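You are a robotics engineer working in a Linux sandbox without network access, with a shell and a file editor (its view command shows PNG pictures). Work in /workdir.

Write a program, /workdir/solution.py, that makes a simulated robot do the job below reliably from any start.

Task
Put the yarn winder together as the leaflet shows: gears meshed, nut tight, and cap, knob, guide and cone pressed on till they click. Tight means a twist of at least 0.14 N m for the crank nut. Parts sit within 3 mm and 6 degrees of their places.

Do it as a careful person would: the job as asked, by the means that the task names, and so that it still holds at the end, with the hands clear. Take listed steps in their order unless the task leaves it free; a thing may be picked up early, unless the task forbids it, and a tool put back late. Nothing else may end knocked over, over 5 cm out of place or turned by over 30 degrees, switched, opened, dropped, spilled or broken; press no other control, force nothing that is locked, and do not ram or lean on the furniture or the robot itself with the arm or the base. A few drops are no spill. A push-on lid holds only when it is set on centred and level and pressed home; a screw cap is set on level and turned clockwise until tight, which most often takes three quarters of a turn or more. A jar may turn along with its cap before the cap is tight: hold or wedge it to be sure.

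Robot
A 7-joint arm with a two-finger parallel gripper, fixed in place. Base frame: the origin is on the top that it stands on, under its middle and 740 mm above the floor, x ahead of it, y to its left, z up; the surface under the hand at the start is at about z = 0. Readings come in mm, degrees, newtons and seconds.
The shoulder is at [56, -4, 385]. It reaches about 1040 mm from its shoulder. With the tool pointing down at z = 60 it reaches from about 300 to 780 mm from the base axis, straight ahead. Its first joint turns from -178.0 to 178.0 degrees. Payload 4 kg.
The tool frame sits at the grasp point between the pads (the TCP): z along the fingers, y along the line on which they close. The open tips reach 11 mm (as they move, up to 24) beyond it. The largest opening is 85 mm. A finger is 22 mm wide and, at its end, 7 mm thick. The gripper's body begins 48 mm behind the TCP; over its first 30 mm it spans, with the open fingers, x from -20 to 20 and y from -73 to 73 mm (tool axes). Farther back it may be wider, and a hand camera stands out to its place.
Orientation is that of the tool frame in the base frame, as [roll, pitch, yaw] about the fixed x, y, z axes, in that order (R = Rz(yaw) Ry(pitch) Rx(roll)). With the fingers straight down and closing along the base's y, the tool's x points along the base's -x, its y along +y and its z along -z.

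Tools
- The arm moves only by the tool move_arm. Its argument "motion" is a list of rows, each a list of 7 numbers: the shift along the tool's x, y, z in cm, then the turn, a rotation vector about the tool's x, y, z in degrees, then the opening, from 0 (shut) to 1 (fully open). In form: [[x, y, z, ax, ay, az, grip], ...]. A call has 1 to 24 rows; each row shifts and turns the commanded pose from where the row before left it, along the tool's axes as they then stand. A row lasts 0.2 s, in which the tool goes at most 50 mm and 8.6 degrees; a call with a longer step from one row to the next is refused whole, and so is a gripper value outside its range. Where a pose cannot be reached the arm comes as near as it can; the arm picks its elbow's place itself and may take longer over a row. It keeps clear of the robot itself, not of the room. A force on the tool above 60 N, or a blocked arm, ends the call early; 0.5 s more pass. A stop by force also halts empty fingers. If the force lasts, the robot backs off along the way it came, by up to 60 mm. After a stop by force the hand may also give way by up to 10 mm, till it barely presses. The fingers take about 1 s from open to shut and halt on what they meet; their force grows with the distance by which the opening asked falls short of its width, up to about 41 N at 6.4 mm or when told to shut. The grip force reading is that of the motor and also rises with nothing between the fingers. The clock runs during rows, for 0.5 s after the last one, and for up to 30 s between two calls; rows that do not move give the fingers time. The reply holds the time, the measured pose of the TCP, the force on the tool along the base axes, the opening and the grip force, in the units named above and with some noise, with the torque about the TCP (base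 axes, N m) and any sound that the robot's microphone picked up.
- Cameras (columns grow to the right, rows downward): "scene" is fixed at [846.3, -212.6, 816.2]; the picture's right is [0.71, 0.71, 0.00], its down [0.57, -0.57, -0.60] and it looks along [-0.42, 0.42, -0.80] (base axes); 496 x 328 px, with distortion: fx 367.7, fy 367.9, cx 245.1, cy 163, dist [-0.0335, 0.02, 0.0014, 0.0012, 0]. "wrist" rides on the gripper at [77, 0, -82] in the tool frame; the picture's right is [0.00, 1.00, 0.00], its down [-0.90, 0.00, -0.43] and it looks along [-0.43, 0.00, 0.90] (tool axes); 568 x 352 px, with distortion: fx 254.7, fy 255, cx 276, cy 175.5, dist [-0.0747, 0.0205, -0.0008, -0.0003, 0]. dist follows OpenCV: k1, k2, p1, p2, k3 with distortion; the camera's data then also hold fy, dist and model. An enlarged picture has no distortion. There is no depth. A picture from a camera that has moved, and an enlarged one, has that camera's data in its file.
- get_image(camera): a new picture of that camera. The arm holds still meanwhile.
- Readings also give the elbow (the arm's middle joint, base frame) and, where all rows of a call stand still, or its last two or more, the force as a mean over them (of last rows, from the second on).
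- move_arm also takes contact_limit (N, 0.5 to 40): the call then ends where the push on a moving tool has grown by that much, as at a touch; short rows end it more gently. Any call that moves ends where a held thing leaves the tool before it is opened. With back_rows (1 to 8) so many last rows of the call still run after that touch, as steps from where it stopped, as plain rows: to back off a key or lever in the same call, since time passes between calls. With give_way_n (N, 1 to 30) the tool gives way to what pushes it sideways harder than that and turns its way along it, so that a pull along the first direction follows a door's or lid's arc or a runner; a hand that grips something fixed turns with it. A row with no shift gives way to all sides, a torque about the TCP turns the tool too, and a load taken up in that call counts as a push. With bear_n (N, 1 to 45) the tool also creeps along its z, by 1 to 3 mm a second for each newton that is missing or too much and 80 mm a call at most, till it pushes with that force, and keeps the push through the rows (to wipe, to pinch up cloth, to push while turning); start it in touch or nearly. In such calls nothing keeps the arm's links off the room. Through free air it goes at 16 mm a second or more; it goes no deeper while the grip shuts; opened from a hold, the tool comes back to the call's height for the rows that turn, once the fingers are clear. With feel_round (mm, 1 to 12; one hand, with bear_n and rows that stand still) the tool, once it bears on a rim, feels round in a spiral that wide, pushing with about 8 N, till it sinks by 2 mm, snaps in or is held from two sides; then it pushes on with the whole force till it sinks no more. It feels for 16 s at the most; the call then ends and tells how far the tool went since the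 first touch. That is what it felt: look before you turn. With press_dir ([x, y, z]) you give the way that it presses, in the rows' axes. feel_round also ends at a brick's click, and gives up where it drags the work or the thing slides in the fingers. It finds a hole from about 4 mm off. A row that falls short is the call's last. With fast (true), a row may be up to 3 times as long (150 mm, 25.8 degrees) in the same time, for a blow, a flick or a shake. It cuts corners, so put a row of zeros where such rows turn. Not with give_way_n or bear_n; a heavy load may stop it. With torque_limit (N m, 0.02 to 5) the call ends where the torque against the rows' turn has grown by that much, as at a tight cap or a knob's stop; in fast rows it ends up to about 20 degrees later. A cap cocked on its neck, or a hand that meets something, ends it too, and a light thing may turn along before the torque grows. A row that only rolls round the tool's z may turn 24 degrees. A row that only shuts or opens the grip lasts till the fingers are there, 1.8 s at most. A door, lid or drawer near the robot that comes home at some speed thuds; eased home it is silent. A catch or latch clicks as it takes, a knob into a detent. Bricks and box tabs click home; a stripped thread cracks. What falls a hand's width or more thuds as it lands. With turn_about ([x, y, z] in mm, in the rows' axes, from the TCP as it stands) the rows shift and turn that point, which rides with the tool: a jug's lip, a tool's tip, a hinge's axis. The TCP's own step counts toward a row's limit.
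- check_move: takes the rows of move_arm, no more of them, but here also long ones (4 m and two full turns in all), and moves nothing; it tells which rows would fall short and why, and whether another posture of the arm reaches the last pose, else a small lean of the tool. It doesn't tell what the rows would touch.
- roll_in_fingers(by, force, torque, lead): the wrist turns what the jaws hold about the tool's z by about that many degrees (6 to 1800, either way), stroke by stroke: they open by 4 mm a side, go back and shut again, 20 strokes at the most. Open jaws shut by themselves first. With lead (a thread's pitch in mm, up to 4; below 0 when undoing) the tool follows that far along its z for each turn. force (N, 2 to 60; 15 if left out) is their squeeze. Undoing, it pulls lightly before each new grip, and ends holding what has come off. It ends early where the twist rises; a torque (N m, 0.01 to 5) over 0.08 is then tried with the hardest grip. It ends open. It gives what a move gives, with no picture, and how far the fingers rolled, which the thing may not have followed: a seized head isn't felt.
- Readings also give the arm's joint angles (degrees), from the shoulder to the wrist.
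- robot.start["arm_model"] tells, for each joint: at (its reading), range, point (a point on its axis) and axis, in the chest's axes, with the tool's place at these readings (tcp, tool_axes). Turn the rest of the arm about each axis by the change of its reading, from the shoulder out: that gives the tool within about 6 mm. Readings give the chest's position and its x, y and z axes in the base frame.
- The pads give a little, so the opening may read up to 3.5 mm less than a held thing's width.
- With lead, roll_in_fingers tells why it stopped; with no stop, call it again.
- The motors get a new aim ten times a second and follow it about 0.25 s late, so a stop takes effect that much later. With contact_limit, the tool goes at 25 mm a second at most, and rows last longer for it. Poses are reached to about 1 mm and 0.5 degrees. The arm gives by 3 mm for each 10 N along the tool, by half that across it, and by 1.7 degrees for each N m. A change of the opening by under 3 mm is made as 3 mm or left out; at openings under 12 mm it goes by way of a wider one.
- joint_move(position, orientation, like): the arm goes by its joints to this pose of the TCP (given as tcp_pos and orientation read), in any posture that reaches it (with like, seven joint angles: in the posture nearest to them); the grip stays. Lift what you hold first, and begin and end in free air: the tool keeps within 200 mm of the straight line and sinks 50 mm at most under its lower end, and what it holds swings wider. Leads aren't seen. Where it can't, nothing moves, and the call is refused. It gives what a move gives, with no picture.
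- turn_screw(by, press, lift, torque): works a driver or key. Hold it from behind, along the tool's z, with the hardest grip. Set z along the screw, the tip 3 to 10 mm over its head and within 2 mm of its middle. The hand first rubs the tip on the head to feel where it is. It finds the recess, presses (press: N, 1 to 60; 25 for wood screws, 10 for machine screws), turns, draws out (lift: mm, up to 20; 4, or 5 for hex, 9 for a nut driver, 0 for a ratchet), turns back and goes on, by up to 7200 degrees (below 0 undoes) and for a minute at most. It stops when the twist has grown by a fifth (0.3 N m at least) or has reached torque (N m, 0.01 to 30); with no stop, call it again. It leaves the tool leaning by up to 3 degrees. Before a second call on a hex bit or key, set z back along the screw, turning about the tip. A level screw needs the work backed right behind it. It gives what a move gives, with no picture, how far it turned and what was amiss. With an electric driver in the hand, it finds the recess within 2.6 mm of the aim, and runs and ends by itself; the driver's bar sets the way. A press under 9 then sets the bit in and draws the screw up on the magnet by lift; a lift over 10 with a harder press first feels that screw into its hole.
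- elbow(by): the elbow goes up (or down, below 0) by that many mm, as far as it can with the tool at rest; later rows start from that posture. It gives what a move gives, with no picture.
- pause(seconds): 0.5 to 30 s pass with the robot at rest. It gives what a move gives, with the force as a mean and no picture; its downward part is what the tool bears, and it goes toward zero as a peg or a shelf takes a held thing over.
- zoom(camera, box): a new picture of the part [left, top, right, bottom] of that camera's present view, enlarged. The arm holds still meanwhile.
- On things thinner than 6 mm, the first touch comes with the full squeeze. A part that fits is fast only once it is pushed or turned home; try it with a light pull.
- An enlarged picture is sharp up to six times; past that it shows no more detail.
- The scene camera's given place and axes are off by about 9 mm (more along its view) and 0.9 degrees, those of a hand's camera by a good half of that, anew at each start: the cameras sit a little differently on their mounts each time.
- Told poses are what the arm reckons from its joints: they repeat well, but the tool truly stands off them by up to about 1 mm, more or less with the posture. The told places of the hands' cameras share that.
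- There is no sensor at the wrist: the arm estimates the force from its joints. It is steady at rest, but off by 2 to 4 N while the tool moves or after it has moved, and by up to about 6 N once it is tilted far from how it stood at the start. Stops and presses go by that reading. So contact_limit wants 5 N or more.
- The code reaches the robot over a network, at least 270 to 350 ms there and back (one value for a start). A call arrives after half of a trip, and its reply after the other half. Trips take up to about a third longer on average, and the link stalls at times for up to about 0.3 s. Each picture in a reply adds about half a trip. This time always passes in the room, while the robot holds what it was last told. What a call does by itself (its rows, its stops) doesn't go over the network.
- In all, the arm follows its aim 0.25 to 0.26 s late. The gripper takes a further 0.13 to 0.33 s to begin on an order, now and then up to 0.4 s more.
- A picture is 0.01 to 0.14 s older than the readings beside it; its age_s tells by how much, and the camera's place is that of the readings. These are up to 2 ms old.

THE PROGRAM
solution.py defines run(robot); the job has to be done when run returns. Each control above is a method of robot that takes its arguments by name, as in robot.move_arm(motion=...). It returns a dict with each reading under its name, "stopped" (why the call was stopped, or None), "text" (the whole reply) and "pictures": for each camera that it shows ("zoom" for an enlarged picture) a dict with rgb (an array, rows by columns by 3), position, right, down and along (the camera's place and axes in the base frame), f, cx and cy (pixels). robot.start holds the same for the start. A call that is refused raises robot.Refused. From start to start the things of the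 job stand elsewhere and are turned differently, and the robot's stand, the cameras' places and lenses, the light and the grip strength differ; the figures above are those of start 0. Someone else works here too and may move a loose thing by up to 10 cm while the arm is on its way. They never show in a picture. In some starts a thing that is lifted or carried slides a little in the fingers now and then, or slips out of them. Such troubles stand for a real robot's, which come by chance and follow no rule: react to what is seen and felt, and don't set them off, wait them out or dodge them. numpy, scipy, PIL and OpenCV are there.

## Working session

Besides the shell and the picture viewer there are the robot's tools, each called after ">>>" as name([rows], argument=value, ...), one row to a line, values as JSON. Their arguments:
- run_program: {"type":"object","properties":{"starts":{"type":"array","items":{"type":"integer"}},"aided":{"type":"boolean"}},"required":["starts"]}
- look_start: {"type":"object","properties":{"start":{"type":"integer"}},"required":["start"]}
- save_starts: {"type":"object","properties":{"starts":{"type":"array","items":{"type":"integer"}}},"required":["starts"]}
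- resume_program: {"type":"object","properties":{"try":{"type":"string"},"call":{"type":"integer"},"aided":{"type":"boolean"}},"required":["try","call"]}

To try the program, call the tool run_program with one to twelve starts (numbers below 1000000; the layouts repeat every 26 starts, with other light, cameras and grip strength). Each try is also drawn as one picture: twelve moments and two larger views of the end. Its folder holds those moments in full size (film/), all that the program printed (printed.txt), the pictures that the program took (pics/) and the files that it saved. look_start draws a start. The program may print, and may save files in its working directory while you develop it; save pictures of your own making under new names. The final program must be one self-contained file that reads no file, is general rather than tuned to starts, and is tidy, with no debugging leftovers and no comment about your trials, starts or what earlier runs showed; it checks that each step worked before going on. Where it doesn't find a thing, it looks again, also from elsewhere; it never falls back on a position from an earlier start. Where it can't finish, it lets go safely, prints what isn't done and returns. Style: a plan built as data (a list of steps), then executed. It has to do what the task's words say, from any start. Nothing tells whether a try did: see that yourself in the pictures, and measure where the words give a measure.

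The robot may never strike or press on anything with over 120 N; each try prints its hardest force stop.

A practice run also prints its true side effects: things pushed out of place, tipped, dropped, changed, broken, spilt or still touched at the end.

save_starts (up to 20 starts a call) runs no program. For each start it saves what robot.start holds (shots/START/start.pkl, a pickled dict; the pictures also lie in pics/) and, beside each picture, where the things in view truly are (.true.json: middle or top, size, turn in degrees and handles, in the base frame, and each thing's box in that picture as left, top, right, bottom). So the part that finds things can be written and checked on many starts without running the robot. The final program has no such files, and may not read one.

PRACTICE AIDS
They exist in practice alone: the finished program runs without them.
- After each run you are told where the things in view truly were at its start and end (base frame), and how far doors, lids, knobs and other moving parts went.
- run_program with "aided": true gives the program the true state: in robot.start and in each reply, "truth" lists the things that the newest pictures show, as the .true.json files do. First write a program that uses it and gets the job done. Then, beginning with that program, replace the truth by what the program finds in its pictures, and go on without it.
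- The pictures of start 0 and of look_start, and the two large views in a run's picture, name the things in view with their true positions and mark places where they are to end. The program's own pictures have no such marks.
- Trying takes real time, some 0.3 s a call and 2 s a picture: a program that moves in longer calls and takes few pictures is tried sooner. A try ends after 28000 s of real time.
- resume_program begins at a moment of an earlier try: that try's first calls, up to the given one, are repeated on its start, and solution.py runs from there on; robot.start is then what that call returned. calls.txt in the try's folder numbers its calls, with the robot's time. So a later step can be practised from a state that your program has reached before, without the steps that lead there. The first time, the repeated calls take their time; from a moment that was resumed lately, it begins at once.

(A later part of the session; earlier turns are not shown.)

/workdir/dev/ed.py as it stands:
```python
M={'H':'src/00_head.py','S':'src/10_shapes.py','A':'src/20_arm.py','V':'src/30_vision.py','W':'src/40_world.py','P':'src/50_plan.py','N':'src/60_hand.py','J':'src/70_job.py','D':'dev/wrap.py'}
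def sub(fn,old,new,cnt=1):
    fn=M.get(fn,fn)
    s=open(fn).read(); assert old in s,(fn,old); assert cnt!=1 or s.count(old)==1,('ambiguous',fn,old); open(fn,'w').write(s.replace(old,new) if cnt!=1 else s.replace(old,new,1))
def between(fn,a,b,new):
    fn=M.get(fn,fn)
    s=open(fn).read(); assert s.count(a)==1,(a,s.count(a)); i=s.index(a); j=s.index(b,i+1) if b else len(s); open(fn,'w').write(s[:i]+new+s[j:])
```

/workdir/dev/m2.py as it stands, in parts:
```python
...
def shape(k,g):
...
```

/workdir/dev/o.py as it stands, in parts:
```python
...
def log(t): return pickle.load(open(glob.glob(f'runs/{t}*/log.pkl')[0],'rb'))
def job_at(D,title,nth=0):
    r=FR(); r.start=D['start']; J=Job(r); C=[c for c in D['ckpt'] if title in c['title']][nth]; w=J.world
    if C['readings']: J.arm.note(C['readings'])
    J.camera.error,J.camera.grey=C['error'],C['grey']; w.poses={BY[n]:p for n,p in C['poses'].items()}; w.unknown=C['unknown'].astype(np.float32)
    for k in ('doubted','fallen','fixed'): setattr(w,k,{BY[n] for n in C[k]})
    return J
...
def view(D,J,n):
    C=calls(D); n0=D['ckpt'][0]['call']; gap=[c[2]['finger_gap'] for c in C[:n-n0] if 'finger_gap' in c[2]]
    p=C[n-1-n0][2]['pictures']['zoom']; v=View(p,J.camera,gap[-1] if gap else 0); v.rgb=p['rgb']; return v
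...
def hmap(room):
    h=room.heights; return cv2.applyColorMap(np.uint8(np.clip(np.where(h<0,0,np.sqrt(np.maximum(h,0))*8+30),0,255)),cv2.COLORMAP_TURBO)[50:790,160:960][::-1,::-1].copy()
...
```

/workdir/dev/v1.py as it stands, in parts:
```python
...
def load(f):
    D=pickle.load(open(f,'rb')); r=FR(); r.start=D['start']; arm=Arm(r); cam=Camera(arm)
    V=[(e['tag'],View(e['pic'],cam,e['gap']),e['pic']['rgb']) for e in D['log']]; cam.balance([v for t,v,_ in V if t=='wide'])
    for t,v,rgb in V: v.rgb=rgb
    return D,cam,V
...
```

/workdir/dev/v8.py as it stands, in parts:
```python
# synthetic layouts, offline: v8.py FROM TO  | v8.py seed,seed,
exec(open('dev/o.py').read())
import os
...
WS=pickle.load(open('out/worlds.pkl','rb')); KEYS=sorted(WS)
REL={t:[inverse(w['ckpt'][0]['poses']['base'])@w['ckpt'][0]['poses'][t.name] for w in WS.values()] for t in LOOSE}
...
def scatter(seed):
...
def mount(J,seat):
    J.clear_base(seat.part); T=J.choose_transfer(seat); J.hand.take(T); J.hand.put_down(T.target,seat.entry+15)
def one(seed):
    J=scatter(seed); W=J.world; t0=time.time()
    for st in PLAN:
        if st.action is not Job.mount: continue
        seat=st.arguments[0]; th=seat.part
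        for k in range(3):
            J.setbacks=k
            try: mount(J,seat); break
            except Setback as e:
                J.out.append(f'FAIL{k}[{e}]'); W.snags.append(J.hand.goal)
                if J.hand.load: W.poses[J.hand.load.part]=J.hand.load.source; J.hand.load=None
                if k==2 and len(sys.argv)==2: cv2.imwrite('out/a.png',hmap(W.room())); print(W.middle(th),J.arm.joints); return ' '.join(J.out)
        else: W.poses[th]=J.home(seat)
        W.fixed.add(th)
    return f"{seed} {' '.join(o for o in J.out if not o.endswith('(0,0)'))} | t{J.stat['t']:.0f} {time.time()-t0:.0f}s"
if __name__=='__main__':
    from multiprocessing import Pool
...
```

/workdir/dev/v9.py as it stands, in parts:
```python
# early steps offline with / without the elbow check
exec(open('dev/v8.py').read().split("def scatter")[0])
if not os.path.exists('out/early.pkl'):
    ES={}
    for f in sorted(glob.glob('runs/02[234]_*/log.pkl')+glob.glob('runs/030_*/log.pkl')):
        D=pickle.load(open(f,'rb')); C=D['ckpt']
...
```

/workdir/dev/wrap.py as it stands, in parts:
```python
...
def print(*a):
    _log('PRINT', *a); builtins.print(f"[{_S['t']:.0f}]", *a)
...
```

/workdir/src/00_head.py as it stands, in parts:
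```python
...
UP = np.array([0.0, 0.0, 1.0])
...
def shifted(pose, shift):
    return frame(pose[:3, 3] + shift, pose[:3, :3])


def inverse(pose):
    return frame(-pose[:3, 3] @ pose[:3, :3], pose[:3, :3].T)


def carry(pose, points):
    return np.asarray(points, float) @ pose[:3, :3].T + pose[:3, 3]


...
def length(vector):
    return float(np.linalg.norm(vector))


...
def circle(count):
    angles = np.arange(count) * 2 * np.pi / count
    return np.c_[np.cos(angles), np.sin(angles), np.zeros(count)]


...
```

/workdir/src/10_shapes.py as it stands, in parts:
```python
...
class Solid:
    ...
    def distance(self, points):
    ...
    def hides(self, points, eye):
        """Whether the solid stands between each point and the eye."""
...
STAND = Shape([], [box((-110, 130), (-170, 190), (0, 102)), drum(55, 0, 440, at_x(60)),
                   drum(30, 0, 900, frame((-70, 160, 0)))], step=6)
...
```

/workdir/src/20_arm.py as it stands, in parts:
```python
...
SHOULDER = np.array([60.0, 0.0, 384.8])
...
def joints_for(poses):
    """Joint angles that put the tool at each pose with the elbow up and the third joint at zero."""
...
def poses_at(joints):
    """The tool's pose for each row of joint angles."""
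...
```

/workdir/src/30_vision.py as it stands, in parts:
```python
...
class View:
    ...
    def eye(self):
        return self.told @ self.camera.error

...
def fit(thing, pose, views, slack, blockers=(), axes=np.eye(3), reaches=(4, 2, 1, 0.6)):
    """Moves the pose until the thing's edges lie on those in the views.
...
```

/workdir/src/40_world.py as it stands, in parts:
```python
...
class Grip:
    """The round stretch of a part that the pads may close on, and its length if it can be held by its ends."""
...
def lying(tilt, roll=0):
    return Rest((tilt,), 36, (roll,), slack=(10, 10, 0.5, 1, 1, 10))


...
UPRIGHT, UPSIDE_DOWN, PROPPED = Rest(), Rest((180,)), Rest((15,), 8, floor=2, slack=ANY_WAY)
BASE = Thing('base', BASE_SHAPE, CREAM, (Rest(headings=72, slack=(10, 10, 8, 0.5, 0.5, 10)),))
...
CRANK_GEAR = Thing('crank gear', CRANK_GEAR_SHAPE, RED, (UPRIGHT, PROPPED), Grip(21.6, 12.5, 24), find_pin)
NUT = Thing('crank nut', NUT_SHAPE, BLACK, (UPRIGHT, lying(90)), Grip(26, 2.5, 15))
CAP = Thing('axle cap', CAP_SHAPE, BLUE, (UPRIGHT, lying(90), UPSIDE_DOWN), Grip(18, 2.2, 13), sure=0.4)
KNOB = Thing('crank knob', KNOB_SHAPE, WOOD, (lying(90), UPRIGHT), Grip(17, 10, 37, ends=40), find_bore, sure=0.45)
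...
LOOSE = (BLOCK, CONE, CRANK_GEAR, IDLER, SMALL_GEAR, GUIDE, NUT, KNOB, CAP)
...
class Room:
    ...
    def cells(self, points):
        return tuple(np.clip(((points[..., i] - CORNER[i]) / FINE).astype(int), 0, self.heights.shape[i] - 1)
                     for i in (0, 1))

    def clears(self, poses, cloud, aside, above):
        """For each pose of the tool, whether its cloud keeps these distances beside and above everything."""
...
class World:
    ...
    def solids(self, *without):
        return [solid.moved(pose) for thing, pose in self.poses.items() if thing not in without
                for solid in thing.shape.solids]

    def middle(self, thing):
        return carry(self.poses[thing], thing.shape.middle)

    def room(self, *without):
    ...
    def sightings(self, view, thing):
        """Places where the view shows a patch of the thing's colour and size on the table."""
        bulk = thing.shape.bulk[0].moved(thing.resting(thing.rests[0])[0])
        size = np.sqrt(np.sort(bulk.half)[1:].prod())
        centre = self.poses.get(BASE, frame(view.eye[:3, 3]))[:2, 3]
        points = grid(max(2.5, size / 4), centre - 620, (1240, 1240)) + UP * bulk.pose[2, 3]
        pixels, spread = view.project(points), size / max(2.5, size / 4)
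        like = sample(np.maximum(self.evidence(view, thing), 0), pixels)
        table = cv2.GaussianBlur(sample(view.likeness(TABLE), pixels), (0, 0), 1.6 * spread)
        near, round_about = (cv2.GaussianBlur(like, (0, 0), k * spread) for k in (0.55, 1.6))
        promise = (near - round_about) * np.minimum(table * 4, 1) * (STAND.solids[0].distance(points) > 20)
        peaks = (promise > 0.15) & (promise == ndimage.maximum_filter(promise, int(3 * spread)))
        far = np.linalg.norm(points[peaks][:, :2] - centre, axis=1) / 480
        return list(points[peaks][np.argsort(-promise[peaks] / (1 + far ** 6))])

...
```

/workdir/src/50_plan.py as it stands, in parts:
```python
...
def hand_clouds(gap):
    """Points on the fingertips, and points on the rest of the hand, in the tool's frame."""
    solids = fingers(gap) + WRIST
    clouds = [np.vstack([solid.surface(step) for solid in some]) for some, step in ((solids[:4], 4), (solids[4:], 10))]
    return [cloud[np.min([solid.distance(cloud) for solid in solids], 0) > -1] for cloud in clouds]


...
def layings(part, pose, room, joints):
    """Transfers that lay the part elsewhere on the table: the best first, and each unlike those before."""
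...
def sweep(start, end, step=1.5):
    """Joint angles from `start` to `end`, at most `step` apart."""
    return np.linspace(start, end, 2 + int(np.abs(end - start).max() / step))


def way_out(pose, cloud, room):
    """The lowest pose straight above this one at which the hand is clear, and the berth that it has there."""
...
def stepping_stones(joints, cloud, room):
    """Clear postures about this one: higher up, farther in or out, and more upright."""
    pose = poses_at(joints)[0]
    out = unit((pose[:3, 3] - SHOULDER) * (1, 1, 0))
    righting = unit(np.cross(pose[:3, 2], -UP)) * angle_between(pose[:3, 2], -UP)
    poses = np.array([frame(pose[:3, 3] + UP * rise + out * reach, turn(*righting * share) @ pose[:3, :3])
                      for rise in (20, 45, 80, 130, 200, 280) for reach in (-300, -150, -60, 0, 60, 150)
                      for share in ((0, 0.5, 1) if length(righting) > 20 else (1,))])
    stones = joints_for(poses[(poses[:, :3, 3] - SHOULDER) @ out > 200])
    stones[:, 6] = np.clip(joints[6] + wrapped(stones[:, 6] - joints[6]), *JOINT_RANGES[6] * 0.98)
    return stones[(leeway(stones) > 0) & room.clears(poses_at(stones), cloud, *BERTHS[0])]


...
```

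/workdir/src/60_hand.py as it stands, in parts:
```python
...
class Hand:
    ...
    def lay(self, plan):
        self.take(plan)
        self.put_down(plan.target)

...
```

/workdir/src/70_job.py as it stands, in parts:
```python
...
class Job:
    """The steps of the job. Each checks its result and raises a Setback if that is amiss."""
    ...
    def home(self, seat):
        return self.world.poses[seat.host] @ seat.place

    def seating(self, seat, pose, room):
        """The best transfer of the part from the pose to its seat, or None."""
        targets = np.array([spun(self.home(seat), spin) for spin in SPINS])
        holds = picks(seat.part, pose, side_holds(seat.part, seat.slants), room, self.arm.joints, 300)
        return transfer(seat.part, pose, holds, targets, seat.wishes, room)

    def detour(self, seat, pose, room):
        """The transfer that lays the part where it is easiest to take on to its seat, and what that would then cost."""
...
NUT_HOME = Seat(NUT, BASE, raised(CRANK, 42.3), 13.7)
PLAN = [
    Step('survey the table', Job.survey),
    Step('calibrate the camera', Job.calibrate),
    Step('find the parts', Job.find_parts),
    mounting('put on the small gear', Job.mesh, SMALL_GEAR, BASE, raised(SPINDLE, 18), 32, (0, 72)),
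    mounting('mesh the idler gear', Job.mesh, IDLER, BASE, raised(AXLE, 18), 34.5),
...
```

```bash
cd /workdir; grep -n -E "=====|recognise crank nut|measure crank nut|look for|PRINT|inspect|TAKE" runs/030_start112/log.txt | cut -c1-200 | sed -n 1,90p
```

```text
1:[   0.0 #0] ===== survey the table cpu 0
12:[  14.1 #8] ===== calibrate the camera cpu 4
27:[  50.4 #28] ===== find the parts cpu 10
32:[  50.4 #34] recognise crank nut [256.4 310.6   7.5] none
35:[  50.4 #36] look for crank gear [-167.3  265.7    5. ] 340
41:[  69.2 #43] recognise crank nut [-45.8 411.4   7.5] s=0.24 sup=2 at [-56.5 411.5   7.5] tilt 0.0 err [-686.5  222.5   -0.5] ttilt 0
42:[  69.2 #44] recognise crank nut [-58.8 304.1   7.5] none
45:[  69.2 #46] look for crank gear [334.3 182.1   5. ] 340
51:[  83.2 #53] recognise crank nut [ 64.7 365.9   7.5] s=0.33 sup=7 at [ 56.8 360.2   7.5] tilt 0.0 err [-573.2  171.2   -0.5] ttilt 0
53:[  83.2 #54] look for yarn guide [660.8 338.4  16.5] 340
60:[  93.7 #61] ===== put on the small gear cpu 19
61:[  93.7 #61] inspect winding cone
62:[  93.7 #61] look for winding cone [502.7 317.8  46.4] 230.0
66:[ 106.2 #65] TAKE winding cone cost 125 width 35 tilts 26 35 to [559.2  10.6  47.9] hold [ 9.6 -9.6 47.7]
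85:[ 144.6 #82] inspect small gear
86:[ 144.6 #82] look for small gear [ 49.3 367.3  27. ] 230.0
92:[ 153.0 #88] TAKE small gear cost 4 width 19 tilts 0 0 to [328.9 295.4  18. ] hold [ 0.   0.  42.2]
111:[ 183.2 #104] ===== mesh the idler gear cpu 25
112:[ 183.2 #104] inspect idler gear
113:[ 183.2 #104] look for idler gear [321.8 391.8  12.1] 230.0
117:[ 188.6 #108] TAKE idler gear cost 20 width 19 tilts 0 0 to [374.3 295.3  18. ] hold [ 0.   0.  36.7]
136:[ 217.2 #124] ===== mesh the crank gear cpu 27
137:[ 217.2 #124] inspect crank gear
138:[ 217.2 #124] look for crank gear [340.2 179.9  13. ] 230.0
142:[ 222.5 #128] TAKE crank gear cost 15 width 21.6 tilts 0 0 to [442.1 295.   18. ] hold [ 0.   0.  36.6]
163:[ 258.6 #146] ===== put on the nut cpu 28
164:[ 258.6 #146] inspect crank nut
165:[ 258.6 #146] look for crank nut [ 56.8 360.2   7.5] 230.0
169:[ 265.7 #150] recognise crank nut [ 56.8 360.2   7.5] s=0.04 sup=-16 at [ 59.9 357.7   7.5] tilt 0.0 err [-570.1  168.7   -0.5] ttilt 0
170:[ 265.7 #152] recognise crank nut [-123.8  317.1    7.5] s=0.21 sup=-1 at [-123.9  315.1    7.5] tilt 0.0 err [-753.9  126.1   -0.5] ttilt 0
171:[ 265.7 #153] recognise crank nut [-117.3  369.1    7.5] s=0.19 sup=-3 at [-137.9  361.9    7.5] tilt 0.0 err [-767.9  172.9   -0.5] ttilt 0
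172:[ 265.7 #153] look for crank nut [ 56.8 360.2   7.5] 340
175:[ 275.1 #157] recognise crank nut [-65.3 440.6   7.5] none
176:[ 275.1 #158] recognise crank nut [-78.3 408.1   7.5] none
177:[ 275.1 #158] look for crank nut [ 56.8 360.2   7.5] 340
188:[ 290.5 #166] recognise crank nut [168.7 151.4   7.5] s=0.22 sup=-0 at [158.3 145.4   7.5] tilt 0.0 err [-471.7  -43.6   -0.5] ttilt 0
189:[ 290.5 #167] recognise crank nut [123.2 684.4   7.5] none
190:[ 290.5 #167] look for crank nut [363.9 295.3  28. ] 340
194:[ 303.4 #172] recognise crank nut [ 32.2 226.1   7.5] s=0.32 sup=9 at [ 24.6 229.3   7.5] tilt 0.0 err [-605.4   40.3   -0.5] ttilt 0
195:[ 303.4 #172] look for crank nut [ 24.6 229.3   7.5] 230.0
199:[ 313.1 #176] recognise crank nut [ 24.6 229.3   7.5] s=0.06 sup=-14 at [ 18.5 228.1   7.5] tilt 0.1 err [-611.5   39.1   -0.5] ttilt 0
200:[ 313.1 #178] recognise crank nut [-123.8  216.4    7.5] none
201:[ 313.1 #179] recognise crank nut [-65.3 213.1   7.5] none
202:[ 313.1 #179] look for crank nut [ 24.6 229.3   7.5] 340
205:[ 321.0 #183] recognise crank nut [-153.1  115.6    7.5] s=0.41 sup=17 at [-142.9  125.1    7.5] tilt 0.0 err [-772.9  -63.9   -0.5] ttilt 0
206:[ 321.0 #183] look for crank nut [-142.9  125.1    7.5] 230.0
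209:[ 327.1 #186] recognise crank nut [-142.9  125.1    7.5] s=0.36 sup=12 at [-141.8   97.2    7.5] tilt 0.0 err [-771.8  -91.8   -0.5] ttilt 0
210:[ 327.1 #187] inspect crank nut
211:[ 327.1 #187] look for crank nut [-141.8   97.2    7.5] 230.0
215:[ 342.5 #191] recognise crank nut [-141.8   97.2    7.5] s=0.01 sup=-19 at [-133.7   96.4    7.5] tilt 0.0 err [-763.7  -92.6   -0.5] ttilt 0
216:[ 342.5 #193] recognise crank nut [-188.8  196.9    7.5] none
217:[ 342.5 #193] look for crank nut [-141.8   97.2    7.5] 340
220:[ 347.9 #197] recognise crank nut [155.7 187.1   7.5] s=0.13 sup=-8 at [171.  187.2   7.5] tilt 0.0 err [-459.    -1.8   -0.5] ttilt 0
221:[ 347.9 #198] recognise crank nut [197.9 187.1   7.5] s=0.15 sup=-6 at [191.1 177.2   7.5] tilt 0.0 err [-438.9  -11.8   -0.5] ttilt 0
222:[ 347.9 #198] look for crank nut [-141.8   97.2    7.5] 340
226:[ 364.6 #203] recognise crank nut [-149.8  196.9    7.5] s=0.43 sup=19 at [-127.3  203.5    7.5] tilt 0.0 err [-757.3   14.5   -0.5] ttilt 0
227:[ 364.6 #203] look for crank nut [-127.3  203.5    7.5] 230.0
230:[ 370.8 #206] recognise crank nut [-127.3  203.5    7.5] s=0.33 sup=10 at [-133.4  205.1    7.5] tilt 0.1 err [-763.4   16.1   -0.5] ttilt 0
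231:[ 370.8 #207] inspect crank nut
232:[ 370.8 #207] look for crank nut [-133.4  205.1    7.5] 230.0
235:[ 380.5 #210] recognise crank nut [-133.4  205.1    7.5] s=0.35 sup=11 at [-136.2  199.4    7.5] tilt 0.1 err [-766.2   10.4   -0.5] ttilt 0
236:[ 380.5 #211] inspect crank nut
237:[ 380.5 #211] look for crank nut [-136.2  199.4    7.5] 230.0
240:[ 386.4 #214] recognise crank nut [-136.2  199.4    7.5] s=0.34 sup=10 at [-136.2  199.4    7.5] tilt 0.3 err [-766.2   10.4   -0.5] ttilt 0
241:[ 386.4 #215] PRINT put on the nut: there is no way to take the crank nut
242:[ 386.4 #215] inspect crank nut
243:[ 386.4 #215] look for crank nut [-136.2  199.4    7.5] 230.0
247:[ 403.7 #219] recognise crank nut [-136.2  199.4    7.5] s=0.31 sup=8 at [-116.   205.8    7.5] tilt 0.0 err [-746.    16.8   -0.5] ttilt 0
248:[ 403.7 #220] inspect crank nut
249:[ 403.7 #220] look for crank nut [-116.   205.8    7.5] 230.0
252:[ 413.2 #223] recognise crank nut [-116.   205.8    7.5] s=0.25 sup=2 at [-112.7  213.2    7.4] tilt 0.1 err [-742.7   24.2   -0.6] ttilt 0
253:[ 413.2 #225] recognise crank nut [-55.6 300.9   7.5] none
254:[ 413.2 #226] recognise crank nut [-62.1 213.1   7.5] none
255:[ 413.2 #226] look for crank nut [-116.   205.8    7.5] 340
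258:[ 420.5 #230] recognise crank nut [-114.1  313.9    7.5] none
259:[ 420.5 #231] recognise crank nut [-94.6 369.1   7.5] s=0.23 sup=3 at [-92.9 379.3   7.5] tilt 0.0 err [-722.9  190.3   -0.5] ttilt 0
260:[ 420.5 #231] look for crank nut [-116.   205.8    7.5] 340
272:[ 434.6 #239] recognise crank nut [204.4 138.4   7.5] s=0.30 sup=7 at [197.9 144.2   7.5] tilt 0.0 err [-432.1  -44.8   -0.5] ttilt 0
273:[ 434.6 #239] look for crank nut [197.9 144.2   7.5] 230.0
277:[ 442.2 #243] recognise crank nut [197.9 144.2   7.5] s=0.06 sup=-14 at [200.6 144.9   7.5] tilt 0.0 err [-429.4  -44.1   -0.5] ttilt 0
278:[ 442.2 #244] look for crank nut [197.9 144.2   7.5] 340
282:[ 449.9 #249] recognise crank nut [415.7 252.1   7.5] none
283:[ 449.9 #249] look for crank nut [197.9 144.2   7.5] 340
288:[ 462.6 #255] recognise crank nut [152.4  99.4   7.5] s=0.18 sup=-4 at [139.5  81.9   7.5] tilt 0.0 err [-490.5 -107.1   -0.5] ttilt 0
289:[ 462.6 #255] look for crank nut [363.9 295.3  28. ] 340
292:[ 471.2 #259] recognise crank nut [630.2 190.4   7.5] s=0.61 sup=34 at [628.8 188.4   7.6] tilt 0.1 err [-1.2 -0.6 -0.4] ttilt 0
293:[ 471.2 #259] look for crank nut [628.8 188.4   7.6] 230.0
296:[ 477.2 #262] recognise crank nut [628.8 188.4   7.6] s=0.65 sup=37 at [628.3 190.1   7.5] tilt 0.2 err [-1.7  1.1 -0.5] ttilt 0
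297:[ 477.2 #263] TAKE crank nut cost 13 width 26 tilts 0 0 to [442.1 295.   48.7] hold [ 0.   0.  26.4]
300:[ 483.9 #266] measure crank nut s=0.49 sup=23 at [628.7 189.6   7.6] tilt 0.3 err [-1.3  0.6 -0.4] ttilt 0 moved [0.44, -0.46, 0.04] [0.1 0.1 0. ]
```

```bash
cd /workdir; cat > /tmp/t6.py <<'E'
exec(open('dev/o.py').read())
import re
S=[];M=[]
for f in sorted(glob.glob('runs/024_*/log.pkl')+glob.glob('runs/030_*/log.pkl')+glob.glob('runs/023_*/log.pkl')):
    D=pickle.load(open(f,'rb')); L=open(f.replace('pkl','txt')).read()
    M+=[float(x) for x in re.findall(r'measure crank nut s=([\d.]+)',L)]
    if not any('tighten' in c['title'] for c in D['ckpt']): continue
    J=job_at(D,'tighten'); W=J.world
    for n,h in re.findall(r'#(\d+)\] SEEN crank nut ([-\d.inf]+)',L):
        v=view(D,J,int(n)); home=J.home(NUT_HOME)
        S.append(max(fit(NUT,shifted(home,UP*r),[v],(0.5,0.5,4,0.5,0.5,4),W.solids(NUT)).score for r in (0,6)))
print(np.sort(S)[:12],len(S)); print(np.sort(M)[:12],len(M))
E
OMP_NUM_THREADS=1 python3 /tmp/t6.py
```

```text
[0.38 0.43 0.45 0.46 0.48 0.48 0.5  0.51 0.51 0.52 0.53 0.53] 72
[0.49 0.5  0.5  0.5  0.51 0.51 0.54 0.54 0.54 0.54 0.54 0.55] 73
```

```bash
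cd /workdir; python3 - <<'E'
import sys; sys.path.insert(0,'dev')
from ed import *
sub('W',"(UPRIGHT, lying(90)), Grip(26, 2.5, 15))","(UPRIGHT, lying(90)), Grip(26, 2.5, 15), sure=0.4)")
sub('W','''        promise = (near - round_about) * np.minimum(table * 4, 1) * (STAND.solids[0].distance(points) > 20)
        peaks = (promise > 0.15) & (promise == ndimage.maximum_filter(promise, int(3 * spread)))
''','''        promise = (near - round_about) * np.minimum(table * 4, 1) * (STAND.solids[0].distance(points) > 20)
        peaks = (promise > 0.15) & (promise == ndimage.maximum_filter(promise, int(3 * spread)))
        peaks[peaks] = ~STAND.solids[0].hides(points[peaks], view.eye[:3, 3])
''')
E
cat > /tmp/t7.py <<'E'
exec(open('dev/v8.py').read().split("if __name__")[0])
ims=[]
for seed,th in ((148,KNOB),(183,KNOB),(239,KNOB),(246,KNOB),(229,CAP),(33,NUT)):
    J=scatter(seed); W=J.world; m=W.middle(th); room=W.room(); im=hmap(room); c=room.cells(m); u,v=959-int(c[1]),789-int(c[0])
    cv2.circle(im,(u,v),16,(255,255,255),1); im=cv2.copyMakeBorder(im,200,200,200,200,0)[v+60:v+340,u+60:u+340]; im=cv2.resize(im,(420,420),interpolation=cv2.INTER_NEAREST)
    cv2.putText(im,f'{seed} {m[:2].round()}',(5,25),0,.7,(0,255,0),2); ims.append(im); print(seed,m,carry(inverse(W.poses[BASE]),m))
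mont(ims,3,'out/a.png')
for t in (KNOB,CAP,NUT): print(t.name,np.array([carry(r,t.shape.middle)[:2] for r in REL[t]]).round().astype(int).tolist())
E
OMP_NUM_THREADS=1 python3 /tmp/t7.py
```

```text
148 [926.99 134.5    8.6 ] [ 402.15 -157.66    8.6 ]
183 [795.97 483.9    8.48] [270.41 238.1    8.48]
239 [971.85  35.54   8.6 ] [ 496.26 -208.11    8.6 ]
246 [932.23 180.76   8.5 ] [357.03 -63.43   8.5 ]
229 [288.93  35.85   7.46] [  94.74 -116.07    7.46]
33 [ 134.36 -224.29    7.58] [388.35 -39.68   7.58]
crank knob [[121, -115], [306, -183], [127, 81], [120, -98], [123, 120], [21, -148], [188, 126], [313, 204], [357, -32], [-9, 106], [56, 121], [422, -158], [51, 129], [249, -79], [142, -66], [33, -114], [32, -161], [113, 96], [250, -276], [154, 28], [-10, -234], [-41, -77], [-90, -124], [-51, -165], [443, 24], [-17, -101]]
axle cap [[301, -70], [-23, 116], [181, -77], [-143, -123], [5, -80], [18, 108], [271, 188], [-6, -91], [131, 105], [4, -120], [22, -96], [86, -95], [271, -203], [181, -126], [134, 96], [78, -90], [240, -82], [148, -26], [98, -153], [280, -68], [64, -152], [49, 87], [201, -218], [192, -244], [-26, -76], [6, -151]]
crank nut [[-5, 119], [190, -167], [261, -110], [291, -152], [54, 132], [67, 111], [393, -64], [45, -143], [41, 116], [-51, 54], [-54, -120], [255, -104], [155, -93], [5, 96], [39, -114], [-272, 73], [174, -89], [-7, 139], [385, -50], [125, 89], [156, -150], [64, -170], [342, -179], [-100, -119], [271, 81], [289, -14]]
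```

View /workdir/out/a.png

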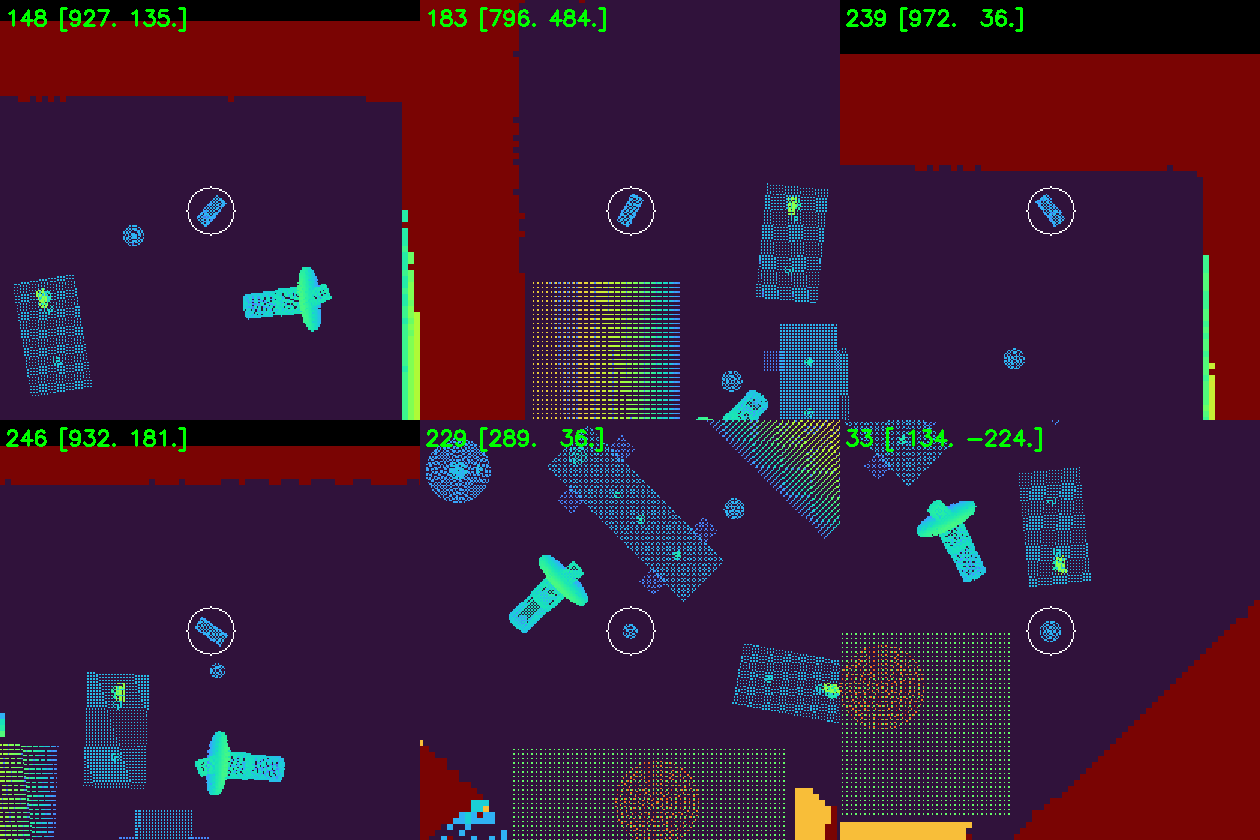

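```bash
cd /workdir; cat > /tmp/t8.py <<'E'
exec(open('dev/v8.py').read().split("if __name__")[0])
for t in LOOSE:
    r=np.sort([length((carry(w['ckpt'][0]['poses'][t.name],t.shape.middle)-SHOULDER)[:2]) for w in WS.values()]); print(t.name,r[:3].round(),r[-3:].round())
J=scatter(229); W=J.world
for st in PLAN[3:9]:
    if st.action is not Job.mount: continue
    seat=st.arguments[0]
    try: mount(J,seat)
    except Setback as e:
        import traceback; traceback.print_exc(limit=-3); print(J.arm.joints,J.hand.goal,joints_for(J.hand.goal),J.hand.load is not None)
        room=W.room(); cloud=np.vstack(hand_clouds(45))
        for p in (J.arm.pose,J.hand.goal):
            w=way_out(p,cloud,room); print(p[:3,3],w[0][:3,3],w[1],len(stepping_stones(joints_for(w[0])[0],cloud,room)))
        break
    W.fixed.add(seat.part)
E
OMP_NUM_THREADS=1 python3 /tmp/t8.py
```

```text
peg block [242. 314. 619.] [831. 855. 893.]
winding cone [342. 343. 432.] [735. 738. 825.]
crank gear [234. 242. 247.] [473. 538. 562.]
idler gear [221. 232. 242.] [554. 634. 765.]
small gear [263. 263. 309.] [562. 570. 578.]
yarn guide [276. 286. 655.] [883. 901. 941.]
crank nut [361. 362. 393.] [751. 812. 874.]
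crank knob [281. 386. 395.] [815. 842. 858.]
axle cap [280. 304. 384.] [715. 717. 748.]
[ 31.82  50.29   0.   142.4  -73.44 -17.06 -42.99] [[  0.67  -0.7    0.22 435.57]
 [ -0.67  -0.71  -0.22  23.76]
 [  0.31   0.    -0.95  96.17]
 [  0.     0.     0.     1.  ]] [[ 16.5   41.13   0.   130.79 -87.22 -15.75  27.05]] True
[288.44  39.33  52.63] [288.44  39.33  52.63] (16, 14) 12
[435.57  23.76  96.17] [435.57  23.76 116.17] (16, 14) 26Traceback (most recent call last):
  File "<string>", line 23, in put
  File "<string>", line 1475, in travel
  File "<string>", line 1422, in route
Setback: there is no clear way for the hand
```

```bash
cd /workdir; cat >> /tmp/t8.py <<'E'
cloud=np.vstack([cloud,carry(inverse(J.hand.load.hold),CAP.shape.cloud)])
print(J.out, J.arm.pose, [way_out(p,cloud,room)[1] for p in (J.arm.pose,J.hand.goal)], way_out(J.arm.pose,cloud,room)[0][:3,3])
for s in stepping_stones(J.arm.joints,cloud,room):
    P=poses_at(sweep(J.arm.joints,s)); print(s.round(),poses_at(s)[0][:3,3].round(),''.join('.' if a else '+' if b else '#' for a,b in zip(room.clears(P,cloud,16,14),room.clears(P,cloud,8,6))))
E
OMP_NUM_THREADS=1 python3 /tmp/t8.py 2>&1 | tail -18
```

```text
[288.44  39.33  52.63] [288.44  39.33  52.63] (16, 14) 12
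[435.57  23.76  96.17] [435.57  23.76 116.17] (16, 14) 26
['gear:9(18,18)', 'gear:23(0,0)', 'gear:15(0,0)', 'nut:12(0,0)', 'cap:48(18,18)'] [[  0.12  -0.99   0.04 288.44]
 [ -0.94  -0.13  -0.31  39.33]
 [  0.31  -0.    -0.95  52.63]
 [  0.     0.     0.     1.  ]] [(16, 14), (16, 14)] [288.44  39.33  52.63]
[ 10.  42.   0. 136.  -0.   2. -93.] [348.  50.  73.] .......++++++++++++++################++++++.......
[ 10.  37.   0. 136.  -0.   7. -93.] [348.  50.  98.] .....+++++++++++#####################+++++........
[ 10.  31.   0. 135.  -0.  14. -93.] [348.  50. 133.] .....+++++###########################+++..........
[ 10.  36.   0. 119.  -0.  26. -93.] [436.  65. 133.] ...++###############################++............
[ 10.  17.   0. 143.  -0.  20. -93.] [288.  39. 183.] .....+++++##############+++.......................
[ 10.  22.   0. 133.  -0.  26. -93.] [348.  50. 183.] ...++++#######################+++.................
[ 10.  29.   0. 117.  -0.  34. -93.] [436.  65. 183.] ..++###########################+++................
[ 10.   4.   0. 136.  -0.  40. -93.] [288.  39. 253.] ...+++############+++.............................
[ 10.  11.   0. 127.  -0.  42. -93.] [348.  50. 253.] ..++#################+++..........................
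[ 10.  21.   0. 112.  -0.  47. -93.] [436.  65. 253.] ..+#################+++++.........................
[ 10.   3.   0. 118.  -0.  59. -93.] [348.  50. 333.] ..+#############+...................................
[ 10.  15.   0. 104.  -0.  62. -93.] [436.  65. 333.] ..+#############+.....................................
```

```bash
cd /workdir; python3 - <<'E'
import sys; sys.path.insert(0,'dev')
from ed import *
sub('P',"for share in ((0, 0.5, 1) if length(righting) > 20 else (1,))])","for share in ((0, 0.5, 1) if length(righting) > 8 else (1,))])")
E
OMP_NUM_THREADS=1 python3 dev/v8.py '[229,33,178,181]' | cut -c1-300; OMP_NUM_THREADS=1 timeout 500 python3 dev/v8.py 300 350 > out/v8.txt; grep -c . out/v8.txt; grep FAIL out/v8.txt | cut -c1-300
```

```text
229 gear:9(18,18) cap:48(18,18) knob:R60(27,63) guid:23(54,54) cone:35(36,50) | t182 13s
33 gear:R40(18,18) FAIL0[there is no way to take the crank nut] guid:R160(45,45) nut:52(18,18) cap:50(18,18) knob:R89(10,10E) knob:R91(0,0E) knob:R91(0,0E) knob:R92(0,0E) FAIL0[there is no way to take the crank knob] knob:R96(0,0E) knob:R91(0,0E) knob:R96(18,18) knob:R56(27,63) FAIL1[there is no way
178 nut:R104(36,36) FAIL0[there is no way to take the crank knob] guid:R127(54,36) knob:R117(40,5E) knob:56(36,54) guid:31(27,63) cone:42(36,57) | t246 17s
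181 FAIL0[there is no way to take the crank knob] FAIL1[there is no way to take the crank knob] guid:R124(54,36) knob:R128(50,5E) knob:45(27,63) guid:41(36,54) cone:44(37,57) | t272 18s
Still running in the background as job /tmp/bash_jobs.1000/c7be02774520 (pid 8401).
```

```bash
cd /workdir; grep -c . out/v8.txt; grep FAIL out/v8.txt | cut -c1-300
```

```text
39
319 guid:R176(36,54) nut:61(18,18) knob:R110(20,10E) knob:R91(0,0E) knob:R92(0,0E) knob:R93(0,0E) FAIL0[there is no way to take the crank knob] knob:R97(18,18) knob:R52(27,63) guid:29(36,54) cone:R128(15,1) cone:52(46,54) | t342 109s
323 knob:R93(20,5E) knob:R90(5,5E) knob:R90(5,5E) knob:R89(5,5E) FAIL0[there is no way to take the crank knob] knob:R96(5,5E) knob:R90(5,5E) knob:R90(5,5E) knob:R91(5,5E) FAIL1[there is no way to take the crank knob] knob:83(54,36) guid:-4(55,54) cone:R123(16,17) cone:57(44,79) | t313 150s
```

```bash
cd /workdir; cat > /tmp/t8.py <<'E'
exec(open('dev/v8.py').read().split("if __name__")[0])
seed=int(sys.argv[1]); J=scatter(seed); W=J.world
for st in PLAN[3:9]:
    if st.action is not Job.mount: continue
    seat=st.arguments[0]; mount(J,seat); W.fixed.add(seat.part)
seat=PLAN[9].arguments[0]; ims=[]
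for k in range(2):
    pose,room=W.poses[KNOB],W.room(KNOB); im=hmap(W.room())
    print('knob at',pose[:3,3],pose[:3,2],'direct',J.seating(seat,pose,room))
    for p in itertools.islice(layings(KNOB,pose,room,J.arm.joints),12):
        o=J.seating(seat,p.target,room); print(round(p.cost),p.width,p.target[:3,3],p.target[:3,2],o and round(o.cost))
        c=room.cells(p.target[:3,3]); cv2.circle(im,(959-int(c[1]),789-int(c[0])),6,(255,255,255),1)
    ims.append(cv2.resize(im,None,fx=.75,fy=.75,interpolation=cv2.INTER_AREA))
    J.hand.lay(J.detour(seat,pose,room)[0])
mont(ims,2,f'out/a{seed}.png')
E
for s in 323 319; do OMP_NUM_THREADS=1 python3 /tmp/t8.py $s > /tmp/o$s.txt 2>&1 & done; wait; cat /tmp/o323.txt /tmp/o319.txt; python3 -c "
import cv2,numpy as np; cv2.imwrite('out/a.png',np.vstack([cv2.imread('out/a323.png'),cv2.imread('out/a319.png')]))"
```

```text
knob at [340.72 118.77   8.56] [-0.53 -0.85  0.  ] direct None
95 40 [426.37 175.86   8.49] [-0.12 -0.99  0.  ] None
99 40 [440.01 144.02   8.49] [-0.8  0.6  0. ] None
104 40 [597.79  79.88   8.45] [ 0.11 -0.99  0.  ] None
105 40 [407.99 167.98   8.49] [ 0.8 -0.6  0. ] None
106 40 [611.85  43.89   8.5 ] [-0.59  0.81  0.  ] None
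109 40 [421.63 136.14   8.49] [0.12 0.99 0.  ] None
110 40 [181.23 386.91   8.49] [ 0.94 -0.35  0.  ] None
112 40 [466.17  13.22   8.49] [-0.51 -0.86  0.  ] None
113 40 [219.71 383.4    8.49] [-0.99 -0.17  0.  ] None
113 40 [616.11  71.85   8.49] [-0.81 -0.59  0.  ] None
114 40 [442.38 163.88   8.5 ] [-0.92 -0.39  0.  ] None
116 40 [465.82 -21.42   8.49] [-0.49  0.87  0.  ] None
knob at [426.37 175.86   8.49] [-0.12 -0.99  0.  ] direct None
89 40 [440.01 144.02   8.49] [-0.8  0.6  0. ] None
95 40 [597.79  79.88   8.45] [ 0.11 -0.99  0.  ] None
96 40 [407.99 167.98   8.49] [ 0.8 -0.6  0. ] None
99 40 [611.85  43.89   8.5 ] [-0.59  0.81  0.  ] None
100 40 [421.63 136.14   8.49] [0.12 0.99 0.  ] None
103 40 [187.2  395.37   8.49] [ 0.64 -0.77  0.  ] None
104 40 [616.11  71.85   8.49] [-0.81 -0.59  0.  ] None
105 40 [442.38 163.88   8.49] [-0.92 -0.39  0.  ] None
105 40 [456.2   16.     8.49] [-0.01 -1.    0.  ] None
106 40 [219.71 383.4    8.49] [-0.99 -0.17  0.  ] None
108 40 [591.97  41.68   8.5 ] [0.4  0.92 0.  ] None
109 40 [465.82 -21.42   8.49] [-0.49  0.87  0.  ] None
knob at [307.37  98.66   8.51] [-0.94 -0.35  0.  ] direct None
110 40 [425.71 210.7    8.49] [-0.89  0.46  0.  ] None
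111 40 [407.2  239.98   8.49] [ 0.04 -1.    0.  ] None
120 40 [390.29 229.3    8.45] [ 0.89 -0.46  0.  ] None
122 40 [408.8  200.02   8.45] [-0.04  1.    0.  ] None
124 40 [ 331.95 -370.57    8.45] [-1.   -0.07  0.  ] None
125 40 [615.14 174.93   8.49] [-0.76  0.65  0.  ] None
126 40 [603.75 207.65   8.45] [-0.19 -0.98  0.  ] None
126 40 [ 303.27 -389.99    8.49] [0.44 0.9  0.  ] None
126 40 [424.91 230.69   8.45] [-0.85 -0.53  0.  ] None
130 40 [320.38 366.49   8.45] [ 0.38 -0.92  0.  ] None
131 40 [347.82 345.35   8.49] [-0.99  0.13  0.  ] None
137 40 [596.25 168.35   8.49] [0.19 0.98 0.  ] None
knob at [425.71 210.7    8.49] [-0.89  0.46  0.  ] direct None
89 40 [407.2  239.98   8.49] [ 0.04 -1.    0.  ] None
98 40 [390.29 229.3    8.45] [ 0.89 -0.46  0.  ] None
100 40 [408.8  200.02   8.5 ] [-0.04  1.    0.  ] None
102 40 [615.14 174.93   8.49] [-0.76  0.65  0.  ] None
104 40 [603.75 207.65   8.45] [-0.19 -0.98  0.  ] None
105 40 [424.91 230.69   8.49] [-0.85 -0.53  0.  ] None
108 40 [347.82 345.35   8.49] [-0.99  0.13  0.  ] None
112 40 [320.38 366.49   8.45] [ 0.38 -0.92  0.  ] None
113 40 [ 331.95 -370.57    8.45] [-1.   -0.07  0.  ] None
113 40 [ 303.27 -389.99    8.49] [0.44 0.9  0.  ] None
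117 40 [584.86 201.07   8.49] [ 0.76 -0.65  0.  ] None
119 40 [596.25 168.35   8.49] [0.19 0.98 0.  ] None
```

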